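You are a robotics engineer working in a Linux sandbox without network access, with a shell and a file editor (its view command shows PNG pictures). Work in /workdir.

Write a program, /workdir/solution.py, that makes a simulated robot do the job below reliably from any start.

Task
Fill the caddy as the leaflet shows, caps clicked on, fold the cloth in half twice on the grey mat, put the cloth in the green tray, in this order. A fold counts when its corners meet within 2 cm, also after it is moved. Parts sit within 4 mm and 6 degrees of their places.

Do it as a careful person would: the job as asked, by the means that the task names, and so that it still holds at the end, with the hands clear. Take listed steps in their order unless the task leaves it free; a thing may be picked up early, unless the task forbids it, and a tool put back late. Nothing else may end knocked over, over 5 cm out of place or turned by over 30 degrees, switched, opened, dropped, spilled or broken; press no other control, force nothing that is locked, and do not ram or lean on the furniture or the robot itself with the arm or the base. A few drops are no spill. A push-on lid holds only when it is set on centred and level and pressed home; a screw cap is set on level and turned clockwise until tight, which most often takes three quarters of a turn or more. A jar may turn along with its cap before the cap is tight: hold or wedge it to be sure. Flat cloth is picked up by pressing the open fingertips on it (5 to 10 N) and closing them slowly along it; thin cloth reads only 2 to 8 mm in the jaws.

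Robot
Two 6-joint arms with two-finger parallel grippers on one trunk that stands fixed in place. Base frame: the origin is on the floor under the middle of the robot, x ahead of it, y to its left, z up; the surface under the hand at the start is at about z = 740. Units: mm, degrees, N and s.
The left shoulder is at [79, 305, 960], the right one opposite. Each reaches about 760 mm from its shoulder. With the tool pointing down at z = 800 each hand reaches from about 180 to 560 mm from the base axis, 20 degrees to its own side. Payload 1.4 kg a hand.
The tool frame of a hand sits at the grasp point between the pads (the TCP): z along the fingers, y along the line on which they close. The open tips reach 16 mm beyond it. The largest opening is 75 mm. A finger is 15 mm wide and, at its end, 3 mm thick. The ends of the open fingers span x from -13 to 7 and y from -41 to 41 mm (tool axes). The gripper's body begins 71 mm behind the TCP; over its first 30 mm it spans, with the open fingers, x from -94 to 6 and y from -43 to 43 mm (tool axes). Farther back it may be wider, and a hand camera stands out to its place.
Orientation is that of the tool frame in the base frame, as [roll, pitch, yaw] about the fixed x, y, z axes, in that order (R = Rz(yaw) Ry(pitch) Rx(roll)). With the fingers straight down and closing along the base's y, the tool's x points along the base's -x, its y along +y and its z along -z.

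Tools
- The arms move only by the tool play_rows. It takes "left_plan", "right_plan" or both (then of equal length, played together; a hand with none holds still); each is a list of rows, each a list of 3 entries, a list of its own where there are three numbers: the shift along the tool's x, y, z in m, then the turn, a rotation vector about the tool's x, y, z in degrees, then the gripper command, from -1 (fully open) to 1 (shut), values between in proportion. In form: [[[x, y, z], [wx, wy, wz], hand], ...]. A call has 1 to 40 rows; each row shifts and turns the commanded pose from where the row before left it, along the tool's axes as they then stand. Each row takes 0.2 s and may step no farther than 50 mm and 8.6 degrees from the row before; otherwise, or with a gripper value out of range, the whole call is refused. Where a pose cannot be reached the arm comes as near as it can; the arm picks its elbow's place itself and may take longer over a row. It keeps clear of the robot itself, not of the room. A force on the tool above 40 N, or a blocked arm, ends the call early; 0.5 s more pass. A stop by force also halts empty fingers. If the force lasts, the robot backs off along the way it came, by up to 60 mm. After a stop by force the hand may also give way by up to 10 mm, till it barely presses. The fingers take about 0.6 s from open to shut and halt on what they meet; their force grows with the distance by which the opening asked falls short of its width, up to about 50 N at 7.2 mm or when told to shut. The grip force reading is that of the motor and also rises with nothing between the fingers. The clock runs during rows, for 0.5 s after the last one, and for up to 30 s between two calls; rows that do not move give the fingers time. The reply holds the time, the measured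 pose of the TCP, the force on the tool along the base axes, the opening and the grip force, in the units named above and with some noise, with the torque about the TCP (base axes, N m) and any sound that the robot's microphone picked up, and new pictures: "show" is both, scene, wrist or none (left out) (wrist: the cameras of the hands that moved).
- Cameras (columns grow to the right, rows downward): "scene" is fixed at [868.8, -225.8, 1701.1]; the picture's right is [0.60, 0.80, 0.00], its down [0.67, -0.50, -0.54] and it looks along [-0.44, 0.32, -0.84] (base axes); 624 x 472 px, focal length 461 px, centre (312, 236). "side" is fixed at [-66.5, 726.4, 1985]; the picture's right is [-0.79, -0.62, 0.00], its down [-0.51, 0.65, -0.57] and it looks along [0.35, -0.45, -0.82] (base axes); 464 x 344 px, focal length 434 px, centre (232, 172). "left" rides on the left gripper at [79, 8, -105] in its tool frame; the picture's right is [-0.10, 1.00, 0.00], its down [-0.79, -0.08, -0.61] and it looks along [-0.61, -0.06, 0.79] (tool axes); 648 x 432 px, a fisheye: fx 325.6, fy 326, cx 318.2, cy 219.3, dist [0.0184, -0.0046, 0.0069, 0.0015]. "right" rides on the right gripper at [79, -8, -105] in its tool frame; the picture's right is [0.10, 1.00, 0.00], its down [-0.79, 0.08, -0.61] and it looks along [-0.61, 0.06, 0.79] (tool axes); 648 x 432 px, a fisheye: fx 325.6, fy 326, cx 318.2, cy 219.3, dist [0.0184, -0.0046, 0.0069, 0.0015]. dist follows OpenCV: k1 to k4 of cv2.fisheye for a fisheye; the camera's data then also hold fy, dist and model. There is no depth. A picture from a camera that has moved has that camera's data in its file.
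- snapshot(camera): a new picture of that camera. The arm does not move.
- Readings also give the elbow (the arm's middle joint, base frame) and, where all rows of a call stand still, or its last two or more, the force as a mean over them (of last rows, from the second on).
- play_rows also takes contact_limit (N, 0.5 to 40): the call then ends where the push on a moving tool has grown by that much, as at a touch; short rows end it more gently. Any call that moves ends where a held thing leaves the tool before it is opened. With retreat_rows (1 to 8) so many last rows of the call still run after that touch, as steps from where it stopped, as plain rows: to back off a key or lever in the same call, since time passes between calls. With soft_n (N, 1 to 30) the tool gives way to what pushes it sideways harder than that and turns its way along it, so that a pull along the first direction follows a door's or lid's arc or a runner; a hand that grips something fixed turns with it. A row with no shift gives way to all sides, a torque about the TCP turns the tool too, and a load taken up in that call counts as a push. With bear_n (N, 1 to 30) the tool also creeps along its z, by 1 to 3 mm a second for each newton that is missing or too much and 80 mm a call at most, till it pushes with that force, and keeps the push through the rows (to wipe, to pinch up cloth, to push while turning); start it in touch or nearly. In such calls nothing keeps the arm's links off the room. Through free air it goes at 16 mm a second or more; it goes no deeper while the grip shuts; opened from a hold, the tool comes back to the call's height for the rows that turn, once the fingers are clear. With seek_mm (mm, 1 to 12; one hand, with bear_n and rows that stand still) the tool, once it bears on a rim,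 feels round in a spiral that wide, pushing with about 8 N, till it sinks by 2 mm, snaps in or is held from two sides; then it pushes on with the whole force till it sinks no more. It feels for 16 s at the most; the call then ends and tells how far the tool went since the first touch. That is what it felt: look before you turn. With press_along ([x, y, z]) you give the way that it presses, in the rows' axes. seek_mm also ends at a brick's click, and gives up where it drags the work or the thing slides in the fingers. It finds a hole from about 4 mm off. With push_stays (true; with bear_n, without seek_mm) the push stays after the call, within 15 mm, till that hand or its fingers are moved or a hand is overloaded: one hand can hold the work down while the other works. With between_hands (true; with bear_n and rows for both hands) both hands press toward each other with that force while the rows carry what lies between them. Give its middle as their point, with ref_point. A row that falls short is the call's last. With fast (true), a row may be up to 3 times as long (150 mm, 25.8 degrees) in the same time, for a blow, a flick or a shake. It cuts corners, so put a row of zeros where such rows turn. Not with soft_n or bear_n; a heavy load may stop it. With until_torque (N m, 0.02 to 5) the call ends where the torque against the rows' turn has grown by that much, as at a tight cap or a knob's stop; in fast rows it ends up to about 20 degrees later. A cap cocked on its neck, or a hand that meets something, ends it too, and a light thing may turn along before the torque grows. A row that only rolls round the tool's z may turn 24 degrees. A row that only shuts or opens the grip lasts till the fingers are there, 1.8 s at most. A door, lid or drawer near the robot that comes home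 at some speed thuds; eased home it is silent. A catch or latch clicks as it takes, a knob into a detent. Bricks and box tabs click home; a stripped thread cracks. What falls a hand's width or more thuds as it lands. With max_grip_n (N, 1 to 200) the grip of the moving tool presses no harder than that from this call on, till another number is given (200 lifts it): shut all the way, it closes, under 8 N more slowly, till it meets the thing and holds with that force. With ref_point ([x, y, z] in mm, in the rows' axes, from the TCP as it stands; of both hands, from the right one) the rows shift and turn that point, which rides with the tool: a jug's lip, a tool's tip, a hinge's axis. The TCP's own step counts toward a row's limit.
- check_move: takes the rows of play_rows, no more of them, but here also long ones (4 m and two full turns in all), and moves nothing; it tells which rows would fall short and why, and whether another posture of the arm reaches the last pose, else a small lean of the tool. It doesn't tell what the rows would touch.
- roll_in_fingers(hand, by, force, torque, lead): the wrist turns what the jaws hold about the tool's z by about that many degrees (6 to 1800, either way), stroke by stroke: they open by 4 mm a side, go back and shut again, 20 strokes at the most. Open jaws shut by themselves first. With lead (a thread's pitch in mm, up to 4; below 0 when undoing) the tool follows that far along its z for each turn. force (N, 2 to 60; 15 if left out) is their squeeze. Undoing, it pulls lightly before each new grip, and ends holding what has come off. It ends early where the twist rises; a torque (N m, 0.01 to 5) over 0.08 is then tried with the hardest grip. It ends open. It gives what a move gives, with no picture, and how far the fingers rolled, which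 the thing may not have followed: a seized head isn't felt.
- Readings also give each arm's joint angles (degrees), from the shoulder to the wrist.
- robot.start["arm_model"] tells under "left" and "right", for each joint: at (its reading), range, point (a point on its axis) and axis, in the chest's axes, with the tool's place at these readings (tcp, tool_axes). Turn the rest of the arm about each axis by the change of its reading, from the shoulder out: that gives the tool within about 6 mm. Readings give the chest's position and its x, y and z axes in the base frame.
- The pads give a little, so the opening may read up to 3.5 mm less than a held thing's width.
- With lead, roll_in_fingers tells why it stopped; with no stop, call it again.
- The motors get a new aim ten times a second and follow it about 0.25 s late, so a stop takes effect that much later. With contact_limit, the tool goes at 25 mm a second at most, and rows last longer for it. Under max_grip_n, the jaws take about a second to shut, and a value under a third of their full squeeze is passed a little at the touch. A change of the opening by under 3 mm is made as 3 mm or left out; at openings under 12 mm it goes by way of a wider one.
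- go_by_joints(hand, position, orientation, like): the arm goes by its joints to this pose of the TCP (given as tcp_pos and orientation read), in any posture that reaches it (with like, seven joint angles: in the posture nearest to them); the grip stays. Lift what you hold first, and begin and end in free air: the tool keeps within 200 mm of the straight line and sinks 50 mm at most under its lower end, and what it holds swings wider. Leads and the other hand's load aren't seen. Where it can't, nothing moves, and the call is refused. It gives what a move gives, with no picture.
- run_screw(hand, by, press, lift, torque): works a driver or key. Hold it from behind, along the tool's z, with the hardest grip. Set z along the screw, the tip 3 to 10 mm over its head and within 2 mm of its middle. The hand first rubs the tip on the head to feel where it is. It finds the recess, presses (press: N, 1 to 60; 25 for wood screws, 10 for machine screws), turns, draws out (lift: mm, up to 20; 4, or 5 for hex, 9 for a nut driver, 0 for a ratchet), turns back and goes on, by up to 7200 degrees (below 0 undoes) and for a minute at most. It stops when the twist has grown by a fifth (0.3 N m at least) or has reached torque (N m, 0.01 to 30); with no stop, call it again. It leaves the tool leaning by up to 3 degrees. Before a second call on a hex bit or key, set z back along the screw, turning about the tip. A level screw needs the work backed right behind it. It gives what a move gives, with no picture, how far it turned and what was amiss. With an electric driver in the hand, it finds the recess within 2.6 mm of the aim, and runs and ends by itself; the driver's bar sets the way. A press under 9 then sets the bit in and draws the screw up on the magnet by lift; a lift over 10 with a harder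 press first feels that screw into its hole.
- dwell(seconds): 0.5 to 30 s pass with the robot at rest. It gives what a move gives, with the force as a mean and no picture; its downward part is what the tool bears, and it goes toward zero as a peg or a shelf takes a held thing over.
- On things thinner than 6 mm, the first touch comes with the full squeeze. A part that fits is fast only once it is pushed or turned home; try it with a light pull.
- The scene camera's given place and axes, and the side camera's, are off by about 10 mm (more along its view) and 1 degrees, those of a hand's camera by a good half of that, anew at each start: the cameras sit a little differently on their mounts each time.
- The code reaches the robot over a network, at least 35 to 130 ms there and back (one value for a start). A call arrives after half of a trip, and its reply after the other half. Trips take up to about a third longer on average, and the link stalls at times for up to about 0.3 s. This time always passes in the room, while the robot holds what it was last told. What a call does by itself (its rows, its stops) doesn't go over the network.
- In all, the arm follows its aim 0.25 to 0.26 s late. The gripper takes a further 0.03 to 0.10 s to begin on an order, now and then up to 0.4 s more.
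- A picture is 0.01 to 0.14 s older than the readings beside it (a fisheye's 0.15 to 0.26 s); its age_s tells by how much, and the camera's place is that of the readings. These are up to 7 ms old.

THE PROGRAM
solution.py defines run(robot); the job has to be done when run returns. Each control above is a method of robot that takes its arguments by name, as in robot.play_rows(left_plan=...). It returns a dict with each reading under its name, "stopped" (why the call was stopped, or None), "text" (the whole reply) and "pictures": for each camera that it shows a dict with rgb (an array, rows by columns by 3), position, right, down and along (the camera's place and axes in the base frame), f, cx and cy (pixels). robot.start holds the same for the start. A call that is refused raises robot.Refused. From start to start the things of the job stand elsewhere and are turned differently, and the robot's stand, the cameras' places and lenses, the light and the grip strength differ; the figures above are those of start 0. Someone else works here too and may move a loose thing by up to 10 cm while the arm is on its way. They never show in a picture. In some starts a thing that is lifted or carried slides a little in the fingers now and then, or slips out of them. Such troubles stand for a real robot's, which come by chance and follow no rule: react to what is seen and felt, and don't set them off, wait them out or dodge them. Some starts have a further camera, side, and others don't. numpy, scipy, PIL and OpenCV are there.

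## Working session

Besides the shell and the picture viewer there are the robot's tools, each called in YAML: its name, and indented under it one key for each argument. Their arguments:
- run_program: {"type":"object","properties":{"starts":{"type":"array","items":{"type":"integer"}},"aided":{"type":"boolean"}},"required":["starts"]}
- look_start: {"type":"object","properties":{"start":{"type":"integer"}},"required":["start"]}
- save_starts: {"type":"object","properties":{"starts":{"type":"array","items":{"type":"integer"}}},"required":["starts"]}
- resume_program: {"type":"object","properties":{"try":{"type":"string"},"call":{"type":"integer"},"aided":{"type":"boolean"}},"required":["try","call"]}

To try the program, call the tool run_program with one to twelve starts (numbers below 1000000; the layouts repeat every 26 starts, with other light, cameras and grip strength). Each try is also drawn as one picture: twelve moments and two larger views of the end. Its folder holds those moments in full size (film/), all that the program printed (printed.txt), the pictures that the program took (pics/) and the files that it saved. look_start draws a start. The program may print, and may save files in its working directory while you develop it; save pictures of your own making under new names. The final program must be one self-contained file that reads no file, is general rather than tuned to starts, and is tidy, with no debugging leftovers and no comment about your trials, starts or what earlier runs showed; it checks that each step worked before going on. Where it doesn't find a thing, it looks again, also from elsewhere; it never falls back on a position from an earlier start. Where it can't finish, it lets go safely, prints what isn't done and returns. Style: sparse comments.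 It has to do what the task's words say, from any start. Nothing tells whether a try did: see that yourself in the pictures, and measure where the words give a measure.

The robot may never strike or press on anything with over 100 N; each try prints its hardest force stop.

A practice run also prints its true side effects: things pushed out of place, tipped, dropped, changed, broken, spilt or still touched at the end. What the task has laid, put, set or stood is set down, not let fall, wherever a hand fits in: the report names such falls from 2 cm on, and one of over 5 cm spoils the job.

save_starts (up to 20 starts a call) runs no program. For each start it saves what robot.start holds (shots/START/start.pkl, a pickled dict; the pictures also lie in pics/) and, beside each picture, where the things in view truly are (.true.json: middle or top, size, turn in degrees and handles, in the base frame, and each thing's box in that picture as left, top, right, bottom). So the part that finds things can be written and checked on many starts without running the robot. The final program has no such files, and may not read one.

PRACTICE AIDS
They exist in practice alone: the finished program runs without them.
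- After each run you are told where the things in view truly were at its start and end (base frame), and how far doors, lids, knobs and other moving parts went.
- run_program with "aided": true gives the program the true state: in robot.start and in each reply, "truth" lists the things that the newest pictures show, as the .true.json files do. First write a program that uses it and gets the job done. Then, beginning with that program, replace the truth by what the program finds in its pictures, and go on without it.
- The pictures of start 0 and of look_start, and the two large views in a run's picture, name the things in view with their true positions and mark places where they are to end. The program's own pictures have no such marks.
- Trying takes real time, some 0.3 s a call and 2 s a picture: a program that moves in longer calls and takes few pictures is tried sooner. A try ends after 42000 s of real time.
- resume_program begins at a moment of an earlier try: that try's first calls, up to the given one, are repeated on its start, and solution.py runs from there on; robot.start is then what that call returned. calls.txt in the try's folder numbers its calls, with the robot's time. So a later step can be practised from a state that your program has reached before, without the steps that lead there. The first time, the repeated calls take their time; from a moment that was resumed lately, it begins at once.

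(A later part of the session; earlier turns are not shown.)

View /workdir/tmp/a.png

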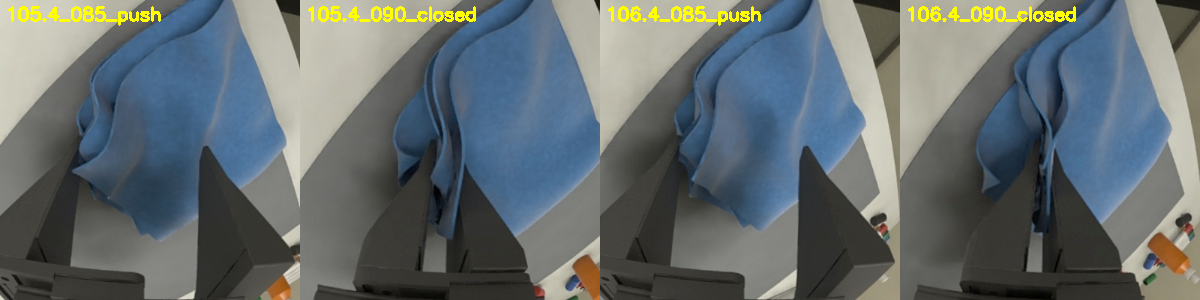

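```bash
cd /workdir
wc -l src/*.py && cat src/l_pinch.py
```

```text
   116 src/a_kin.py
   109 src/b_shapes.py
   130 src/c_arm.py
   178 src/d_view.py
   155 src/e_calib.py
   239 src/f_things.py
   142 src/g_motion.py
   105 src/h_survey.py
   192 src/i_plan.py
   291 src/j_hands.py
   150 src/k_caddy.py
   161 src/l_pinch.py
   190 src/m_cloth.py
  2158 total
TIP = np.array([.75, 0, 16])
LEANS = range(-30, 61, 3)
HELD = .7


def fingertip(R):
    """The lowest point of the shut fingers, in the tool's axes."""
    return TIP + np.multiply.outer(np.clip(R[..., 2, 0] / .1, -1, 1), [-6.25, 0, 0])


def level(spot, z=MAT):
    return np.r_[spot[:2], z]


def cloth_corner(views, rough, one, other, z, radius=40.):
    """Where the cloth's edges that face the two directions meet near a spot; None if that is out of sight."""
    grid = Map(rough[0] - 2 * radius, rough[0] + 2 * radius, rough[1] - 2 * radius, rough[1] + 2 * radius, 1.)
    layers = tint(grid.layers(views, z), 'cloth')
    blue = cv2.morphologyEx(np.uint8(cv2.GaussianBlur(np.float32(consensus(layers)), (0, 0), .8) > .5), cv2.MORPH_OPEN, np.ones((3, 3), np.uint8))
    _, labels, stats, _ = cv2.connectedComponentsWithStats(blue)
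    if stats[1:, 4].max(initial=0) < 500:
        return None
    points = grid.spots(z)[labels == 1 + stats[1:, 4].argmax()]
    tip = points[(points @ (one + other)).argmax()]
    near = points[norm(points - tip) < 20] - tip
    corner = tip + one * np.percentile(near @ one, 99.5) + other * np.percentile(near @ other, 99.5)
    unseen = np.isnan(layers).all(0)[norm(grid.xy - corner[:2]) < 5]
    return None if unseen.any() or norm((corner - rough)[:2]) > radius else level(corner)


def blueness(view, spots):
    """The share of the spots in sight that have the cloth's colour."""
    seen = view.sees(spots)
    return float(np.sum(tint(sample(view.colour, view.pixels(spots)), 'cloth') * seen) / max(seen.sum(), 1))


class Pincher(Filler):
    """Picks up, carries and smooths cloth."""

    def tip(self, arm):
        return (arm.tool() * Pose(TIP)).p

    def ground(self, spot):
        return MAT if np.abs(self.mat.inv().carry(spot[None])[0, :2]).max() < MAT_HALF + 2 else TABLE

    def posture(self, arm, spot, way, facing, leans=LEANS, lean=0., pitch=0., width=40., also=(), twists=(0,)):
        """A pose that brings the fingertips to a spot, closing along the way, tilted and twisted as little as reach and room allow.

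        The same axes must also serve at the given shifts from the spot."""
        leaned, pitched, twisted = np.array(list(product(leans, range(-39, 64, 3), twists)), float).T
        R = turn(np.outer(twisted, UP)) @ turn(np.outer(-leaned, np.cross(UP, way))) @ aim(bearing(way) + 90 * facing, pitched)
        tools = Pose(spot - R @ TIP + 6.25 * np.abs(R[:, 2, :1]) * UP, R)
        cost = (leaned - lean) ** 2 + .4 * (pitched - pitch) ** 2 + .6 * twisted ** 2
        joints = [arm.joints(tools.shifted(shift)) for shift in [0 * UP, *also]]
        good = np.nonzero(np.all([slack(q) >= 4 for q in joints], 0))[0]
        good = good[np.argsort(cost[good])][:800]
        for q in joints * bool(len(good)):
            balls = arm.balls(q[good], width)
            height = np.where(balls[..., 3] > 0, balls[..., 2] - balls[..., 3] - MAT - 15, np.inf).min(-1)
            room = np.minimum(gap(self.obstacles(arm)[1:], balls, 15), height + 5)
            cost[good] += np.where(room > 4, 3 * (15 - room) ** 2, np.inf)
        if np.isinf(cost[good].min(initial=np.inf)):
            raise Stuck('the cloth is out of reach')
        return tools[good[cost[good].argmin()]]

    def carry(self, vias, step=15., width=None, free=True):
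        """Takes each arm straight from pose to pose, all in step, while the fingers may open to a width."""
        paths, last = {arm: [] for arm in vias}, {arm: arm.tool() for arm in vias}
        for goals in zip(*vias.values()):
            n = int(max(max(norm(goal.p - last[arm].p) / step, norm(turn_of(last[arm].R.T @ goal.R)) / 5) for arm, goal in zip(vias, goals))) + 1
            for arm, goal in zip(vias, goals):
                path = arm.joints(last[arm].toward(goal, np.arange(n + 1) / n))
                paths[arm] += list((path if slack(path).min() > -3 else np.linspace(path[0], path[-1], n + 1))[1:])
                last[arm] = goal
        if width is None:
            self.follow({arm: np.array(path) for arm, path in paths.items()}, free)
        else:
            self.play({arm: arm.orders(path) for arm, path in paths.items()}, [arm.grip] + [jaw(opening) for opening in np.linspace(13, width, len(paths[arm]) - 1)])

    def touch(self, arm, tool, force, point=None):
        """Lowers the fingertips to a pose and presses with them."""
        point = fingertip(tool.R) if point is None else point
        self.glide(arm, tool.shifted(12 * UP))
        self.settle(arm, tool.p + tool.R @ point + 10 * UP, point, 1.2)
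        self.nudge(arm, -11 * UP, point, free=False)
        self.play({arm: np.linspace(arm.order, self.bearing_on(arm, force, point), 4)[1:]})

    def sideways(self, arm, shift):
        """The change of the motor orders that shifts the fingertips a little."""
        return np.r_[np.linalg.solve(arm.levers(fingertip(arm.tool().R))[:, :3], shift), 0, 0, 0]

    def astride(self, arm, edge, way, facing, depth, layers, out=6.):
        """The pose with one fingertip so far outside an edge, and the other so deep on the cloth."""
        outer, inner = self.ground(edge - out * way), self.ground(edge + depth * way) + {1: 1.1, 2: K('t2', 3), 4: K('t4', 7.5)}[layers] * (depth + out) / (depth - 4)
        spot = level(edge + way * (depth - out) / 2, (outer + inner) / 2)
        return self.posture(arm, spot, way, facing, [np.degrees((inner - outer) / (depth + out))], width=depth + out, also=[40 * UP, way * (depth + out) / 2])

    def rise(self, arm, height=35.):
        goal = arm.tool().shifted(height * UP)
        for _ in range(3):
            with suppress(Slipped):
                return self.glide(arm, goal)

    def hover(self, arm, tool, width):
        self.grip([arm], width, 4, max_grip_n=200)
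        self.travel(arm, arm.joints(tool.shifted(40 * UP)))

    def scoop(self, arm, tool, way, force=8., gap=0., side=2.):
        """The inner finger holds the cloth down while the outer one sweeps the edge up against it; tells whether that caught it.

        Where the outer one meets the mat's edge, the inner one does the rest."""
        self.touch(arm, tool, side * way - force * UP)
        self.fingers(arm, way)  # dev
        grounds = [self.ground(self.tip(arm) + (step - arm.opening / 2) * way) for step in range(int(arm.opening))]
        free = np.argmax(np.r_[np.diff(grounds) > 0, True])
        widths = np.r_[np.linspace(arm.opening, 13, int(arm.opening / K('rate', 6))), gap]
        closed = arm.opening - np.r_[widths[1:], gap, gap]
        orders = arm.order + np.outer(np.minimum(closed, free) - closed / 2, self.sideways(arm, way))
        with suppress(Slipped):
            self.play({arm: orders}, [arm.grip] + [jaw(width) for width in widths[1:]] + [jaw(gap)])
        self.fingers(arm, way)  # dev
        arm.grasp = self.tip(arm)
        with suppress(Slipped):
            self.relax(arm)
        return arm.opening > HELD

    def sweep_up(self, arm, tool, way, travel):
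        """The outer finger slides lightly over the ground and pushes all layers up against the hovering inner one."""
        point = fingertip(tool.R) - [0, np.sign(tool.R[:, 1] @ way) * arm.opening / 2, 0]
        self.touch(arm, tool, K('side', .6) * way - 1.5 * UP, point)
        self.fingers(arm, way)  # dev
        widths = np.r_[np.linspace(arm.opening, 13, int(arm.opening / 6)), 0]
        closed = 1 - np.r_[widths[1:], 0, 0] / arm.opening
        orders = arm.order + np.outer(closed * (travel - arm.opening / 2), self.sideways(arm, way))
        with suppress(Slipped):
            self.play({arm: orders}, [arm.grip] + [jaw(width) for width in widths[1:]] + [1.])
        self.fingers(arm, way)  # dev
        with suppress(Slipped):
            self.relax(arm)
        return arm.opening > HELD

    def straddle(self, arm, tool, gap=0.):
        """Both fingers slide over the ground and gather what lies between them; tells whether they hold it."""
        self.touch(arm, tool, -7 * UP)
        self.play({arm: np.linspace(arm.order, self.bearing_on(arm, -1.5 * UP, fingertip(tool.R)), 3)[1:]})
        self.fingers(arm, tool.R[:, 1])  # dev
        widths = np.r_[np.linspace(arm.opening, 13, int(arm.opening / 6))[1:], gap, gap]
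        with suppress(Slipped):
            self.play({arm: [arm.order] * len(widths)}, [jaw(width) for width in widths])
        self.fingers(arm, tool.R[:, 1])  # dev
        with suppress(Slipped):
            self.relax(arm)
        return arm.opening > HELD

    def spread(self, ways, width, force=3.):
        """The rear fingers pin the cloth while the front ones open away from them."""
        self.play({arm: np.linspace(arm.order, self.bearing_on(arm, -force * UP, fingertip(arm.tool().R)), 3)[1:] for arm in ways})
        widths = np.linspace(13, width, int(width / 6))
        self.play({arm: arm.order + np.outer(np.r_[widths, width, width] - arm.opening, self.sideways(arm, way / 2)) for arm, way in ways.items()},
                  [1.] + [jaw(width) for width in widths] + [jaw(width)])
        self.play({arm: np.linspace(arm.order, arm.q, 3)[1:] for arm in ways})
```

```bash
cd /workdir && cat src/m_cloth.py && cat dev/cgo.py dev/cdbg.py var.sh cs.sh
```

```text
SIDE = 308.
HAND = {'left': 1, 'right': -1}
PEEL = [(-242, 22, 28, 45), (-178, 80, 50, 40), (-130, 98, 52, 5), (-66, 68, 46, -35), (-20, 20, 26, -45)]
DRAPE = [(240, 250), (220, 195), (165, 140), (105, 92), (45, 45), (0, 7)]


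class Folder(Pincher):
    """Folds the cloth and puts it into the tray."""

    def quad(self, centre, z, arms=None):
        """The corners of the cloth as it lies: near left, near right, far right, far left."""
        views, grid = [], Map(centre[0] - 350, centre[0] + 350, centre[1] - 350, centre[1] + 350, 2)
        for _ in range(6):
            with suppress(Stuck):
                views.append(self.gaze(centre, 270., arms=arms, unlike=views))
                outline, cut = cloth_outline(views, grid, z)
                if not cut.any():
                    corners = corners_of(outline)
                    return np.array([level(corner) for corner in np.roll(corners, -np.argmax(corners @ [-1, 1]), 0)])
                centre = level(outline[cut].mean(0))
        raise Stuck('the cloth was not found')

    def holding(self, arm, spot, way, lean=0., pitch=0.):
        """The pose that brings the held cloth to a spot."""
        return self.posture(arm, spot, way, arm.facing, range(-60, 61, 3), lean, pitch, 10, twists=range(-40, 41, 10))

    def pick(self, arm, corner, edges, depth, layers, facings):
        """Looks at a corner, whose edges face two ways, and scoops it up; returns its place and whether it is held."""
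        def place(out):
            for twist, arm.facing in product((0, 10, -10, 20, -20, 30, -30), facings):
                way = rot(2, twist) @ -outward
                with suppress(Stuck):
                    return self.astride(arm, corner, way, arm.facing, depth, layers, out), way
            raise Stuck('the cloth is out of reach')

        outward = unit(sum(edges))
        self.hover(arm, place(6)[0], depth + 6)
        view, facings = self.look(arm), [arm.facing]
        seen = cloth_corner([view], corner, *edges, self.ground(corner) + 2 * layers - 1)
        self.tell('end ' + arm.side, seen, view)  # dev
        seen = corner if seen is None else seen
        if layers == 1:
            corner = seen
            return corner, self.scoop(arm, *place(6))
        beyond = (seen - corner) @ outward
        corner, out = corner + (seen - corner - beyond * outward) / 2, 5 + max(beyond, 0)
        self.grip([arm], depth + out)
        held = self.sweep_up(arm, *place(arm.opening - depth), arm.opening)
        self.tell('scooped', None, self.look(arm))  # dev
        return corner, held

    def unroll(self, hinges, depth, layers):
        """Sets the held pleats down, each at a spot and facing a way, and lets them spring open."""
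        low, wide, pin = K('low%d' % layers, 5 + 2 * layers), depth + 8, K('pin%d' % layers, 0)
        ways = {arm: way for arm, (spot, way) in hinges.items()}
        poses = lambda *vias, lean=6 * bool(pin): {arm: [self.holding(arm, spot + on * way + up * UP, way, lean) for on, up in vias] for arm, (spot, way) in hinges.items()}
        self.carry(poses((0, low)), free=False)
        for arm, (spot, way) in hinges.items():
            self.settle(arm, spot + low * UP, TIP, 1.5, 2)
        self.tell('laid')  # dev
        if pin:
            self.spread(ways, wide, pin)
        else:
            self.carry(poses((wide / 2, low)), 6, wide)
        self.carry(poses((wide / 2 + 5, 18), (wide / 2 + 20, 45)), 10)
        for arm in hinges: self.tell('opened', None, self.look(arm))  # dev
        if K('iron%d' % layers, 0):
            self.grip(list(hinges), 0)
            self.carry(poses((-6, 30), (-6, low), lean=3))
            self.spread(ways, depth + 18, K('iron%d' % layers, 0))
            self.carry(poses((wide / 2, 45)))
            for arm in hinges: self.tell('ironed', None, self.look(arm))  # dev

    def take_corners(self, quad):
        """Each hand takes a near corner and they pull the edge between them taut; returns how deep each grips."""
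        left = unit(quad[0] - quad[1])
        ahead, corners, depths = np.cross(left, UP), dict(zip(self.arms, quad)), {}
        for attempt in range(5):
            for arm in [arm for arm in self.arms if arm not in depths]:
                hand, depth = HAND[arm.side], K('h', 28) + 3 * attempt
                corners[arm], held = self.pick(arm, corners[arm], (-ahead, hand * left), depth, 1, (-hand, hand))
                if held:
                    depths[arm] = depth
                else:
                    self.rise(arm)
            if len(depths) == 2:
                down = {arm: arm.tool() for arm in self.arms}
                span = SIDE - sum(depths.values()) / 2 ** .5
                spare = max(span + K('pull', 22) - (self.left.grasp - self.right.grasp) @ left, 0)
                with suppress(Slipped):
                    self.carry({arm: [down[arm].shifted(30 * UP + HAND[arm.side] * left * shift) for shift in (0, spare / 2)] for arm in self.arms}, free=False)
                log('   span %.0f: %.0f +%.0f -> %.0f' % (span, (self.left.grasp - self.right.grasp) @ left, spare, (self.tip(self.left) - self.tip(self.right)) @ left))  # dev
                depths = {arm: depth for arm, depth in depths.items() if arm.opening > HELD}
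                if len(depths) == 2:
                    return depths
                self.carry({arm: [down[arm].shifted((3 if arm in depths else 30) * UP)] for arm in self.arms})
        raise Stuck('a corner of the cloth could not be picked up')

    def fold_once(self):
        """Both hands take the near corners, draw the cloth to the near part of the mat and lay them on the far ones."""
        depths = self.take_corners(self.quad(self.mat.p, MAT + 2))
        span = norm(self.tip(self.left) - self.tip(self.right)) + K('taut', 0)
        ahead, left = self.mat.R[:, 0], self.mat.R[:, 1]
        middle = self.on_mat(np.clip(474 - self.mat.p[0], -20, 0), np.clip(10 - self.mat.p[1] / 4, -10, 10) if self.mat.p[1] > -80 else -10)
        spot = lambda arm, back, up: middle + HAND[arm.side] * left * span / 2 - (back + depths[arm] / 2 ** .5) * ahead + up * UP
        way = lambda arm, yaw: rot(2, HAND[arm.side] * yaw) @ ahead
        corners = {arm: middle + HAND[arm.side] * left * SIDE / 2 for arm in self.arms}
        for back, up, yaw, radius in ((180, 185, 0, 0), (135, 130, 10, 70), (65, 62, 32, 0), (20, 22, 45, 40)):
            for arm in self.arms * (radius > 0):
                view = self.look(arm)
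                seen = cloth_corner([view], corners[arm], ahead, HAND[arm.side] * left, MAT + 1, radius)
                self.tell('far ' + arm.side, seen, view)  # dev
                corners[arm] = corners[arm] if seen is None else seen
            left = unit(corners[self.left] - corners[self.right])
            ahead, middle = np.cross(left, UP), sum(corners.values()) / 2
            self.carry({arm: [self.holding(arm, spot(arm, back, up), way(arm, yaw))] for arm in self.arms}, free=False)
        self.unroll({arm: (spot(arm, K('short', 0), 0), way(arm, 45)) for arm in self.arms}, max(depths.values()), 1)
        self.ends = corners

    def fold_again(self):
        """One hand peels the left end over: first toward the crease, which flips the end, then out to the right corners."""
        arm = self.left if self.mat.p[1] > -80 else self.right
        corner, target = self.ends[self.left], self.ends[self.right]
        across = unit(target - corner)
        ahead, depth = np.cross(UP, across), K('deep', 32)
        self.park(self.left)
        if arm is self.left and K('anchor', 0):
            anchor = self.posture(self.right, target - 18 * (ahead + across) + 3 * UP, across, 1, range(-30, 31, 3), -10, width=0, also=[40 * UP])
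            self.hover(self.right, anchor, 0)
            self.touch(self.right, anchor, -4 * UP)
        corner, held = self.pick(arm, corner, (ahead, -across), depth, 2, [1])
        if arm is self.left and K('anchor', 0):
            self.relax(self.right)
            self.rise(self.right)
        self.park(self.other(arm))
        onward = unit(across + ahead)
        hinge = target - K('hx', 14) * ahead - K('hy', 7) * across
        self.carry({arm: [self.holding(arm, hinge + on * across - back * ahead + up * UP, rot(2, -yaw) @ across) for on, back, up, yaw in K('peel', PEEL)]}, K('step', 12))
        self.unroll({arm: (hinge, onward)}, depth, 2)
        self.stack = target, (ahead, across)

    def over(self, arm, corner, out, depth, width):
        """The pose with a fingertip on either side of a corner that points a way, so deep from its tip."""
        return self.posture(arm, level(corner - depth * out), np.cross(UP, out), arm.facing, [0], pitch=K('pitch4', 0), width=width, also=[40 * UP], twists=(0, -8, 8, -16, 16))

    def draping(self, arm, grip, skew):
        """The hand's side to grip with, the way that the corners are to point in the tray and the poses that lead there: the least slanted choice."""
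        options = []
        for arm.facing, yaw, reach in product(K('facings', (-1, 1)), (45, 135, 225, 315), (1, .85, .7, .55)):
            with suppress(Stuck):
                way = rot(2, yaw) @ self.tray.pose.R[:, 0]
                closing = rot(2, skew) @ way
                end = level(self.tray.pose.p + K('corner', 115) * way - K('advance', 25) * closing, TABLE + 4)
                poses = [grip()] + [self.holding(arm, end - reach * back * way + up * UP, closing) for back, up in K('drape', DRAPE)]
                slants = np.array([1 + pose.R[2, 2] for pose in poses])
                options.append((slants.mean() + slants[0] + 2 * slants[-1] + 1 - reach + 2 * (poses[-1].R[:, 1] @ np.cross(UP, closing)) ** 2, arm.facing, closing, poses[1:]))
        if not options:
            raise Stuck('the tray is out of reach')
        return min(options, key=lambda option: option[0])[1:]

    def stow(self):
        """The right hand lifts the pack by its four corners and trails it into the tray."""
        arm, (corner, edges), depth = self.right, self.stack, K('deepest', 34)
        out, width, skew = unit(sum(edges)), min(2 * depth + 30, OPEN), K('skew', 45)
        way = rot(2, -skew) @ -out
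        self.find(self.tray)
        self.park(self.left)
        if skew == 90:
            grip = lambda: self.over(arm, corner, out, depth, width)
        else:
            width = depth + 14
            grip = lambda: self.astride(arm, corner - K('aside', 15) * edges[0], way, arm.facing, depth, 4, 14)
        arm.facing, closing, poses = self.draping(arm, grip, K('mode', skew))
        log('   drape', arm.facing, 'closing %.0f' % bearing(closing), 'tilts', np.degrees(np.arccos([-p.R[2, 2] for p in poses])).round())  # dev
        self.hover(arm, grip(), width)
        self.straddle(arm, grip()) if skew == 90 else self.sweep_up(arm, grip(), way, arm.opening)
        self.tell('scooped', None, self.look(arm))  # dev
        start = level(self.tip(arm))
        lift = lambda *vias: self.carry({arm: [self.holding(arm, start - back * out + up * UP, way) for back, up in vias]})
        lift((0, 35))
        self.tell('lifted', None, self.look(arm))  # dev
        if self.corners()[:, 2].min() < MAT + 12: raise Stuck('missed')  # dev
        lift((35, 125), (100, 210), (120, 250))
        self.carry({arm: poses[:1]})
        self.carry({arm: poses[1:]}, 12)
        self.tell('laid')  # dev
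        wide = K('wide4', 24)
        self.carry({arm: [arm.tool().shifted(k * K('forth', .5) * wide / 4 * closing) for k in (1, 2, 3, 4)]}, 5, wide)
        self.carry({arm: [self.holding(arm, self.tip(arm) + up * UP + on * K('forth', .5) * closing, closing) for on, up in ((10, 15), (30, 50))]})
        self.tell('opened', None, self.look(arm))  # dev
def run(robot):
    robot = Rec(robot); t0 = time.time(); S = os.getcwd().split('start')[-1].split('_')[0]; f = '/workdir/tmp/cal/%s.pkl' % S
    try:
        pick_variant()
        if robot.start['clock'] > 1: b = restore(Folder, robot); b.__dict__.setdefault('snaps', 0)
        elif os.path.exists(f):
            b = Folder.__new__(Folder); b.__dict__.update(undump(f, robot)); b.__dict__.setdefault('snaps', 0)
            for a in b.arms: a.lead[:] = 0; a.grip = -1.; a.read(robot.start); a.order = a.q.copy()
            b.park(b.right); b.park(b.left)
        else: b = Folder(robot); b.calibrate(); dump(b.__dict__, f)
        if not b.things: b.furnish()
        b.fixtures[0] = box(-2000, 2000, -2000, 2000, 0, TABLE + 22); stage = getattr(b, 'stage', 0)
        for k, name in enumerate(K('steps', ['fold_once', 'fold_again', 'stow'])):
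            if k < stage: continue
            getattr(b, name)(); b.park(b.left); b.park(b.right); b.shot(name); b.tell(name.upper()); b.stage = k + 1; checkpoint(b, name.replace('_', '-'))
    except Stuck as e: log('STUCK', e)
    except Exception: print(traceback.format_exc()[-300:]); log(traceback.format_exc())
    print('calls', robot.n, 'real %.0f' % (time.time() - t0))
def _corners(self):
    T = self.robot.truth
    if 'cloth' not in T or 'grey mat' not in T: return None
    m = T['grey mat']['top']; C = (self.mat * flat(m[0], m[1], MAT).inv()).carry(np.array(T['cloth']['own_corners'], float))
    if not hasattr(self, 'c0'): self.c0 = int(np.argmax(C[:, 1] - C[:, 0]))
    return np.roll(C, -self.c0, 0)
def _tell(self, tag, seen=None, view=None):
    C = _corners(self); s = ''
    if view is not None: cv2.imwrite('v_%03d_%s.jpg' % (self.robot.n, tag.replace(' ', '-')), view.rgb[..., ::-1])
    if C is None: return log(tag, self.robot.n, seen)
    f = lambda c: '%4.0f,%4.0f,%3.0f|' % tuple(c); t = self.robot.truth['cloth']
    if seen is not None: s = 'err ' + ' '.join('%.1f,%.1f' % tuple((p - C[norm(C - p).argmin()])[:2]) for p in np.atleast_2d(seen))
    elif view is not None and tag[:3] in ('nea', 'far', 'end'): s = 'UNSEEN'
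    two = norm(C[0] - C[1]) < 150
    log('%-12s %3d c3 %s' % (tag, self.robot.n, f(self.mat.inv().carry(C[3:])[0])), f(C[0] - C[2 if two else 3]), *((f(C[1] - C[2]), f(C[3] - C[2]), 'SPREAD %.0f xy %.0f' % (max(norm(p - q) for p, q in combinations(C, 2)), max(norm((p - q)[:2]) for p, q in combinations(C, 2)))) if two else (f(C[1] - C[2]), '%.0f %.0f' % (norm(C[0] - C[1]), norm(C[2] - C[3])))),
        'top %.0f' % (t['top_z'] - MAT), '%.1f %.1f' % (self.left.opening, self.right.opening), s)
def _fingers(self, arm, way):
    T = arm.tool(); f = T.carry(fingertip(T.R) + np.array([[0, 1, 0], [0, -1, 0]]) * arm.opening / 2); f = f[np.argsort(f @ way)]
    if arm.opening > 15: self._f0 = f
    else: log('     pinch', arm.side, 'tilt %.0f z %.1f %.1f -> %.1f inner slid %.1f opening %.1f' % (np.degrees(np.arccos(-T.R[2, 2])), *(self._f0[:, 2] - MAT), f[0, 2] - MAT, (f[1] - self._f0[1]) @ way, arm.opening))
Motion.tell, Motion.fingers, Motion.corners = _tell, _fingers, _corners
_K = {}
def K(name, default): return _K.get(name, default)
def pick_variant():
    V = eval(open('/workdir/tmp/variants').read()); k = 0
    while True:
        try: os.mkdir('/workdir/tmp/lock/%d' % k); break
        except FileExistsError: k += 1
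    _K.update(V[k % len(V)]); log('VARIANT', _K)
#!/bin/bash
# var.sh FROM 'variants' builds...
echo "$1" > tmp/from; echo "$2" > tmp/variants; rm -rf tmp/lock; mkdir tmp/lock; shift 2; python3 build.py "$@"
#!/bin/bash
# cs.sh RUN [pattern] : compact cloth log
for d in runs/$1_start*; do echo "== $d"; grep -av "^check\|^restored\|^  File\|^    [a-z~^]\|^Trace\|^   *[~^]" $d/out.txt | grep -a "${2:-.}" | cut -c1-150 | sed 's/np.float64//g; s/ c3 [^|]*|//; s/  */ /g' | awk '{ if ($1=="far"||$1=="near"||$1=="end"||$1=="flat") {i=index($0,"err"); print $1,(i?substr($0,i+4):"UNSEEN")} else print }' | tr '\n' '~' | sed 's/~far/ far/g; s/~ pinch/ pinch/g; s/~ sides/ sides/g; s/~ pleats/ pleats/; s/~near/ near/g; s/~flat/ flat/' | tr '~' '\n'; done
```

```bash
cd /workdir && cat src/c_arm.py src/g_motion.py src/h_survey.py
```

```text
FLEX = np.array([0., .035, .065, .13, .35, 0.])
BACKLASH = .11
STICTION = np.array([.24, .25, .2, .15, .15, .15])
STIFFNESS = np.radians([80e3, 80e3, 80e3, 10e3, 10e3, 10e3])
LINK_MASS = [0., 1.47, .98, .47, .4, .8]
OPEN = 75.


class Stuck(Exception):
    """A step that did not work."""


class Lost(Stuck):
    """A thing that is nowhere to be seen."""


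class Halted(Stuck):
    """A move that ended early."""


class Slipped(Halted):
    """A thing that has left the fingers."""


def joint_axes(frames):
    return [frame[..., k] for frame, k in zip(frames, (2, 1, 1, 1, 2, 0))]


def droop(side, q):
    """Degrees by which the links hang off their motors under their own weight."""
    origins, frames, _, _ = chain(side, q)
    centres = [origins[0], (origins[1] + origins[2]) / 2, (origins[2] + origins[3]) / 2 + 20 * frames[2][..., 2],
               (origins[3] + origins[4]) / 2, origins[4] + 20 * frames[4][..., 0], origins[4] + frames[5] @ [80., 0., -10.]]
    torque = np.stack([sum(np.sum(np.cross(centres[k] - origins[j], -.00981 * LINK_MASS[k] * UP) * axis, -1)
                           for k in range(j, 6)) for j, axis in enumerate(joint_axes(frames))], -1)
    return FLEX * torque + BACKLASH * np.tanh(torque / .05)


class Arm:
    """One arm. Its joint angles are those of the motors; its poses are true ones, as far as it is calibrated."""

    def __init__(self, side, reply):
        self.side = side
        self.offsets = np.zeros(6)
        self.mount = Pose(*MOUNT[side])
        self.base = Pose()
        self.lens = Lens(reply['pictures'][side])
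        self.lead = np.zeros(6)
        self.grip = -1.
        self.held = self.hold = self.grasp = None
        self.read(reply)
        self.order = self.q.copy()

    def read(self, reply):
        self.q = inverse(self.side, *pose_of(reply, self.side))
        if not np.all(np.abs(self.q - joints_of(reply, self.side)) < 3):
            self.q = joints_of(reply, self.side)
        self.q[0] -= BACKLASH * self.lead[0]
        self.opening = reply[self.side + '_grip_width']
        self.force = np.array(reply.get(self.side + '_mean force', reply[self.side + '_ft_force']), float)

    def tool(self, q=None):
        q = self.q if q is None else q
        return self.base * Pose(*forward(self.side, q + self.offsets + droop(self.side, q)))

    def joints(self, tool):
        local = (self.base.inv() * tool)[...]
        q = inverse(self.side, local.p, local.R) - self.offsets
        return q - droop(self.side, q - droop(self.side, q))

    def balls(self, q, opening, load=None):
        """Balls that cover the arm from the elbow on, and what it holds."""
        origins, frames, _, _ = chain(self.side, q + self.offsets)
        fore = [origins[2] + frames[2] @ [x, 0., z] for x, z in ((0, 0), (60, 55), (120, 60), (180, 60), (245, 60))]
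        centres = self.base.carry(np.stack(fore + [origins[4], origins[4] + 35 * frames[4][..., 2]], -2))
        radii = np.broadcast_to(np.array([48., 38, 36, 36, 44, 44, 40])[:, None], centres.shape[:-1] + (1,))
        hand = hand_balls(self.side, opening)
        hand = hand if load is None else np.r_[hand, load]
        return np.concatenate([carry_balls(self.tool(q), hand), np.concatenate([centres, radii], -1)], -2)

    def load(self):
        return carry_balls(self.hold, self.held.shape.balls) if self.held else None

    def solids(self):
        """The arm as an obstacle for the other one."""
        balls, half = self.balls(self.q, self.opening)[-8:], self.opening / 2
        balls = np.r_[balls, [[*(balls[1, :3] + SHOULDER[self.side]) / 2, 70]]]
        hand = [box(-97, 9, -47, 47, -103, -69), box(0, 97, -26, 26, -123, -87)]
        hand += [box(x, 7, -half - thick, half + thick, z - 18, z) for x, thick, z in ((-24, 5, 16), (-43, 12, -2), (-62, 19, -20), (-88, 27, -38), (-88, 27, -52))]
        return [Solid(Pose(centre), [0, 0, 0], pad=r) for *centre, r in balls] + [solid.at(self.tool()) for solid in hand]

    def levers(self, point, q=None):
        """Millimetres that a point of the tool moves for a degree of each joint."""
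        q = self.q if q is None else q
        return ((self.tool(q + .01 * np.eye(6)) * Pose(point)).p - (self.tool(q) * Pose(point)).p).T / .01

    def line(self, goal, step=25., start=None):
        start = start or self.tool()
        n = int(max(norm(goal.p - start.p) / step, norm(turn_of(start.R.T @ goal.R)) / 5)) + 1
        return self.joints(start.toward(goal, np.arange(1, n + 1) / n))

    def sweep(self, vias, step=30.):
        """A path through joint space, in steps that rows can take."""
        path, start = [], self.q
        for via in vias:
            poses = self.tool(np.linspace(start, via, 25))
            shift = norm(np.diff(poses.p, axis=0)).max()
            swing = norm(turn_of(np.swapaxes(poses.R[:-1], 1, 2) @ poses.R[1:])).max()
            ticks = np.linspace(0, 1, int(24 * max(shift / step, swing / 6)) + 2)
            path += list(start + np.outer(np.r_[ticks[1] / 2, ticks[1:-1], 1 - ticks[1] / 3, 1], via - start))
            start = via

    def orders(self, path):
        """Motor orders for a path: each joint is led by as much as friction keeps it back."""
        orders, last = [], self.q
        for q in path:
            moved = np.abs(q - last) > .02
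            self.lead = np.where(moved, np.sign(q - last), self.lead)
            last = np.where(moved, q, last)
            orders.append(last + STICTION * self.lead)
        return np.array(orders)

    def steps(self, orders):
        poses = Pose(*forward(self.side, np.r_[[self.order], orders]))
        steps = poses[:-1].inv() * poses[1:]
        return steps.p, turn_of(steps.R)

    def rows(self, orders, grips):
        return [[(p / 1000).tolist(), w.tolist(), float(g)] for p, w, g in zip(*self.steps(orders), grips)]
PARK = {'left': np.array([10., -28., 98., 85., 0., 0.]), 'right': np.array([-25., -28., 98., 85., 0., 0.])}
EFFORT = np.array([1.5, 1.5, 1., .7, .7, .4])
ROBOT = [box(-100, 170, -430, 430, 785, 860), rod(860, 1800, 50)] + [rod(-100, 40, 62).at(Pose(p)) for p in SHOULDER.values()]


def jaw(width):
    return float(np.clip(1 - 2 * width / OPEN, -1, 1))


def resample(values, times):
    return np.stack([np.interp(times, np.arange(len(values)), column) for column in np.transpose(values)], -1)


class Motion:
    """Moves the arms among the obstacles."""

    def __init__(self, robot):
        self.robot = robot
        self.left, self.right = self.arms = [Arm(side, robot.start) for side in ('left', 'right')]
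        self.fixtures, self.things = [], []
        self.chance = np.random.default_rng(1)
        self.snaps = 0

    def other(self, arm):
        return self.right if arm is self.left else self.left

    def scenery(self, skip=()):
        return [solid for thing in self.things if thing not in skip and all(thing is not arm.held for arm in self.arms)
                for solid in thing.solids()]

    def obstacles(self, arm, skip=()):
        return self.fixtures + [solid.at(arm.base) for solid in ROBOT] + self.scenery(skip)

    def play(self, orders, grips=None, **options):
        """Sends each arm its motor orders, cut into rows that the robot accepts."""
        if not all(np.isfinite(o).all() for o in orders.values()):
            raise Stuck('a pose is out of reach')
        sizes = [np.maximum(norm(shift) / 42, norm(swing) / 7.5) for shift, swing in (arm.steps(o) for arm, o in orders.items())]
        times = np.concatenate([k + np.arange(1, n + 1) / n for k, n in enumerate(np.max(sizes, 0).astype(int) + 1)])
        rows = {arm: resample(np.c_[np.r_[[arm.order], o], np.r_[arm.grip, [arm.grip] * len(o) if grips is None else grips]], times)
                for arm, o in orders.items()}
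        for part in np.array_split(np.arange(len(times)), (len(times) + 39) // 40):
            plans = {arm.side + '_plan': arm.rows(r[part, :6], r[part, 6]) for arm, r in rows.items()}
            try:
                reply = self.robot.play_rows(**plans, **options)
            except self.robot.Refused as refusal:
                raise Stuck(str(refusal))
            self.snaps += any(line.startswith('heard') and ('snap' in line or 'click' in line) for line in reply['text'].splitlines())
            for arm, r in rows.items():
                arm.order, arm.grip = r[part[-1], :6], r[part[-1], 6]
                arm.read(reply)
            if reply['stopped'] or 'fell short' in reply['text'] or 'out of reach' in reply['text']:
                for arm in rows:
                    arm.order = arm.q.copy()
                raise (Slipped if 'held thing' in reply['text'] else Halted)(reply['stopped'] or 'a pose was out of reach')
        return reply

    def follow(self, paths, free=True):
        """Takes the arms along paths of joint angles; in free air, what they miss corrects the next orders."""
        self.play({arm: arm.orders(path) for arm, path in paths.items()})
        for arm, path in paths.items():
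            if free:
                arm.order = arm.order + .4 * np.clip(arm.q - path[-1], -1.5, 1.5)

    def glide(self, arm, goal, step=20., free=True):
        path = arm.line(goal, step)
        if slack(path).min() < -1:
            raise Stuck('a straight move is out of reach')
        self.follow({arm: path}, free)

    def nudge(self, arm, shift, point=(0., 0., 0.), rows=1, free=True):
        """Shifts a point of the tool a little, by the three strong joints, which move more finely than the wrist."""
        change = np.linalg.solve(arm.levers(point)[:, :3], shift)
        moved = np.r_[np.abs(change) > .025, [False] * 3]
        path = arm.q + np.outer(np.arange(1, rows + 1) / rows, np.r_[change, 0, 0, 0] * moved)
        self.play({arm: np.where(moved, arm.orders(path), arm.order)})
        if free:
            arm.order = arm.order + .5 * moved * np.clip(arm.q - path[-1], -1, 1)

    def settle(self, arm, target, point=(0., 0., 0.), within=.7, tries=4):
        for _ in range(tries):
            miss = target - (arm.tool() * Pose(point)).p
            if norm(miss * [1, 1, .5]) < within:
                break
            self.nudge(arm, miss, point, int(norm(miss) / 10) + 1)

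    def grip(self, arms, width, rows=3, **options):
        return self.play({arm: [arm.order] * rows for arm in arms}, [jaw(width)] * rows, **options)

    def bearing_on(self, arm, force, point):
        """Motor orders with which a point of the tool pushes with a force on what it touches."""
        give = np.degrees(force @ arm.levers(point)) / STIFFNESS
        arm.lead = np.sign(give)
        return arm.q + give + STICTION * np.tanh(give / .3)

    def look(self, arm):
        reply = self.play({arm: [arm.order]}, show='wrist')
        return View(arm, reply['pictures'][arm.side]['rgb'])

    def route(self, arm, goal, margin=25.):
        """Joint angles to pass on a free way to the goal."""
        solids, load = self.obstacles(arm) + self.other(arm).solids(), arm.load()
        ends = np.array([arm.q, goal])
        tools = arm.tool(ends)
        near = gap(solids, arm.balls(ends, arm.opening, load), margin)
        if near[1] < -8:
            raise Stuck('something is in the way of the arm')

        def clear(q):
            way = norm(arm.tool(q).p[:, None] - tools.p)
            need = np.minimum((near + .2 * way).min(1), margin) - 2
            return (gap(solids, arm.balls(q, arm.opening, load), margin) >= need) & (slack(q) >= min(0, slack(ends).min()))

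        nodes = [ends - [0, lift, 0, 0, 0, 0] for lift in (5, 10, 17, 25, 35)]
        nodes += [arm.joints(tools.shifted(way * d)) for d in (30, 70, 130) for way in (UP, -tools.R[..., 2], UP - tools.R[..., 2])]
        nodes += [np.c_[ends[:, 0], [PARK[arm.side][1:]] * 2]]
        nodes += [ends - [0, 12, 0, 0, 0, 0] + self.chance.normal(0, 12, (2, 6)) / EFFORT for _ in range(20)]
        nodes = np.concatenate(nodes)
        nodes = nodes[slack(nodes) > 0]
        nodes = np.r_[ends, nodes[clear(nodes)]]
        cost, passed = norm((nodes[:, None] - nodes) * EFFORT) + 4, set()
        while True:
            length, before = sparse.csgraph.dijkstra(cost, False, 1, True)
            if np.isinf(length[0]):
                raise Stuck('there is no free way for the arm')
            way = [0]
            while way[-1] != 1:
                way.append(before[way[-1]])
            for a, b in zip(way, way[1:]):
                if (a, b) not in passed and not clear(np.linspace(nodes[a], nodes[b], int(cost[a, b] / 1.5) + 2)).all():
                    cost[a, b] = cost[b, a] = 0
                    break
                passed.add((a, b))
            else:
                return nodes[way[1:]]

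    def travel(self, arm, goal):
        if np.abs(goal - arm.q).max() > 1:
            self.follow({arm: arm.sweep(self.route(arm, goal))})

    def park(self, arm):
        self.travel(arm, PARK[arm.side])
def spot_cloth(picture):
    """Rough place of the cloth in a picture of a fixed camera."""
    red, green, blue = np.moveaxis(picture['rgb'].astype(float), -1, 0)
    count, _, stats, centres = cv2.connectedComponentsWithStats(np.uint8((blue > 1.5 * red) & (blue > 1.1 * green) & (blue > 50)))
    if count < 2 or stats[1:, 4].max() < (picture['f'] / 15) ** 2:
        return None
    u, v = (centres[1 + stats[1:, 4].argmax()] - [picture['cx'], picture['cy']]) / picture['f']
    ray = np.array(picture['along']) + u * np.array(picture['right']) + v * np.array(picture['down'])
    return picture['position'] + ray * (MAT - picture['position'][2]) / ray[2]


class Survey(Motion):
    """Calibrates the arms and keeps track of what is on the table."""

    def outlooks(self, arm, centre, count, scatter=140.):
        """Joint angles, unlike one another, at which the hand's camera looks down on a part of the table."""
        draw = lambda low, high: self.chance.uniform(low, high, 8000)
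        tools = Pose(np.c_[draw(260, 620), centre[1] + draw(-260, 260), draw(925, 1060)], aim(draw(-70, 70), draw(-20, 45), draw(-25, 25)))
        q, eye, ray = arm.joints(tools), (tools * arm.mount).p, tools.R @ unit([-.45, 0, .9])
        miss = norm((eye + ray * ((TABLE - eye[:, 2:]) / ray[:, 2:]) - centre)[:, :2])
        good = np.nonzero((slack(q) > 6) & (ray[:, 2] < -.4) & (q[:, 1] > -25))[0]
        good = good[np.argsort(miss[good])][:600]
        good = good[gap(self.obstacles(arm) + self.other(arm).solids(), arm.balls(q[good], OPEN, arm.load())) > 25]
        q = q[good[:max(np.sum(miss[good] < scatter), 3 * count)]]
        picked = [0]
        while len(picked) < min(count, len(q)):
            picked.append(int(norm((q[:, None] - q[picked]) * [1.5, 1, 1, 1, 1.5, .7]).min(1).argmax()))
        return list(q[picked]) if len(q) else []

    def tour(self, arm, centre, count, scatter=140.):
        self.park(self.other(arm))
        stops, views = self.outlooks(arm, centre, count, scatter), []
        while stops:
            self.travel(arm, stops.pop(int(np.argmin([norm(q - arm.q) for q in stops]))))
            views.append(self.look(arm))
        return views

    def calibrate(self):
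        self.fixtures = [box(170, 2000, -2000, 2000, 0, 875)]
        self.park(self.right)
        self.park(self.left)
        cameras = [name for name in ('scene', 'side') if name in self.robot.start['pictures']]
        spots = (spot_cloth(self.robot.snapshot(camera=name)['pictures'][name]) for name in cameras * 2)
        middle = next((spot for spot in spots if spot is not None), None)
        if middle is None:
            raise Stuck('the cloth was not found')
        self.fixtures += [box(765, 2000, -2000, 2000, 0, 2000), box(-2000, 2000, middle[1] + 640, 2000, 0, 2000)]
        self.mat, self.views, self.landmarks = None, {}, []
        for arm, side in ((self.left, 230), (self.right, -120)):
            for attempt in range(3):
                self.views[arm] = self.tour(arm, middle + [40, side, 0], 18 + 4 * attempt, 160)
                calibration = Calibration(arm, self.views[arm])
                try:
                    self.mat = calibration.solve(self.mat)
                    break
                except Stuck:
                    calibration.undo()
            else:
                raise Stuck(f'the {arm.side} camera could not be calibrated')
            self.landmarks += list(calibration.landmarks())

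    def on_mat(self, x, y, z=0.):
        return self.mat.carry(np.array([[x, y, z]], float))[0]

    def locate(self, thing, views):
        """Searches the views for a thing; tells whether it was found."""
        x, y, _ = self.mat.p
        grid = Map(x - 300, x + 400, y - 560, y + 60, 4) if thing.shape is TRAY else Map(x - 290, x + 310, y - 150, y + 590, 2)
        contents = [other for other in self.things if thing in (other.base, other.base and other.base.base)]
        best, others = (None, .55), self.scenery([thing] + contents)
        for guess in guesses(thing, views, grid, [marker.colour for marker in self.markers if marker.base]):
            middle = (guess * Pose(thing.shape.middle)).p
            near = sorted((view for view in views if view.sees(middle[None])[0]), key=lambda view: norm(view.pose.p - middle))
            riders = [solid.at(guess * thing.pose.inv()) for other in contents for solid in other.solids()]
            found = fit(thing.shape, guess, near[:6], [10, 10, 3, 1, 1, 10], others=others + riders, about=middle)
            if found[1] > best[1] and gap(others, carry_balls(found[0], thing.shape.balls)) > -6:
                best = found
        if best[0]:
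            self.shift(thing, best[0])
            thing.base = None
        return best[0] is not None

    def shift(self, thing, pose):
        """Moves a thing, with all that sits in it."""
        for other in self.things:
            if other.base is thing:
                self.shift(other, pose * thing.pose.inv() * other.pose)
        thing.pose = pose

    def furnish(self):
        self.mat = self.mat * flat(0, 0, 0, -90 * round(bearing(self.mat.R[:, 0]) / 90))
        self.caddy, self.tray = Thing('caddy', CADDY), Thing('tray', TRAY, 'green')
        self.bottle, self.eraser = Thing('bottle', BOTTLE, 'orange'), Thing('eraser', ERASER, 'yellow')
        self.markers = [Thing(ink + ' marker', MARKER, ink) for ink in INKS]
        self.caps = [Thing(ink + ' cap', CAP, ink) for ink in INKS]
        self.things = [self.caddy, self.tray, self.bottle, self.eraser] + self.markers + self.caps
        points = np.array(self.landmarks)
        points = points[(points[:, 2] > TABLE + 20) & (self.mat.inv().carry(points)[:, 0] > MAT_HALF)]
        self.fixtures = [box(-2000, 2000, -2000, 2000, 0, TABLE), box(-2000, 2000, 760, 2000, -800, 1300).at(self.mat)] + boards(points, self.chance)
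        for thing in self.things:
            self.locate(thing, self.views[self.right if thing is self.tray else self.left])
        for marker in self.markers:
            if marker.pose:
                level = flat(*marker.pose.p[:2], TABLE, bearing(marker.pose.R[:, 2]))
                self.fixtures += [box(start, end, -24, 24, 0, 10).at(level) for start, end in RACK_BARS]
```

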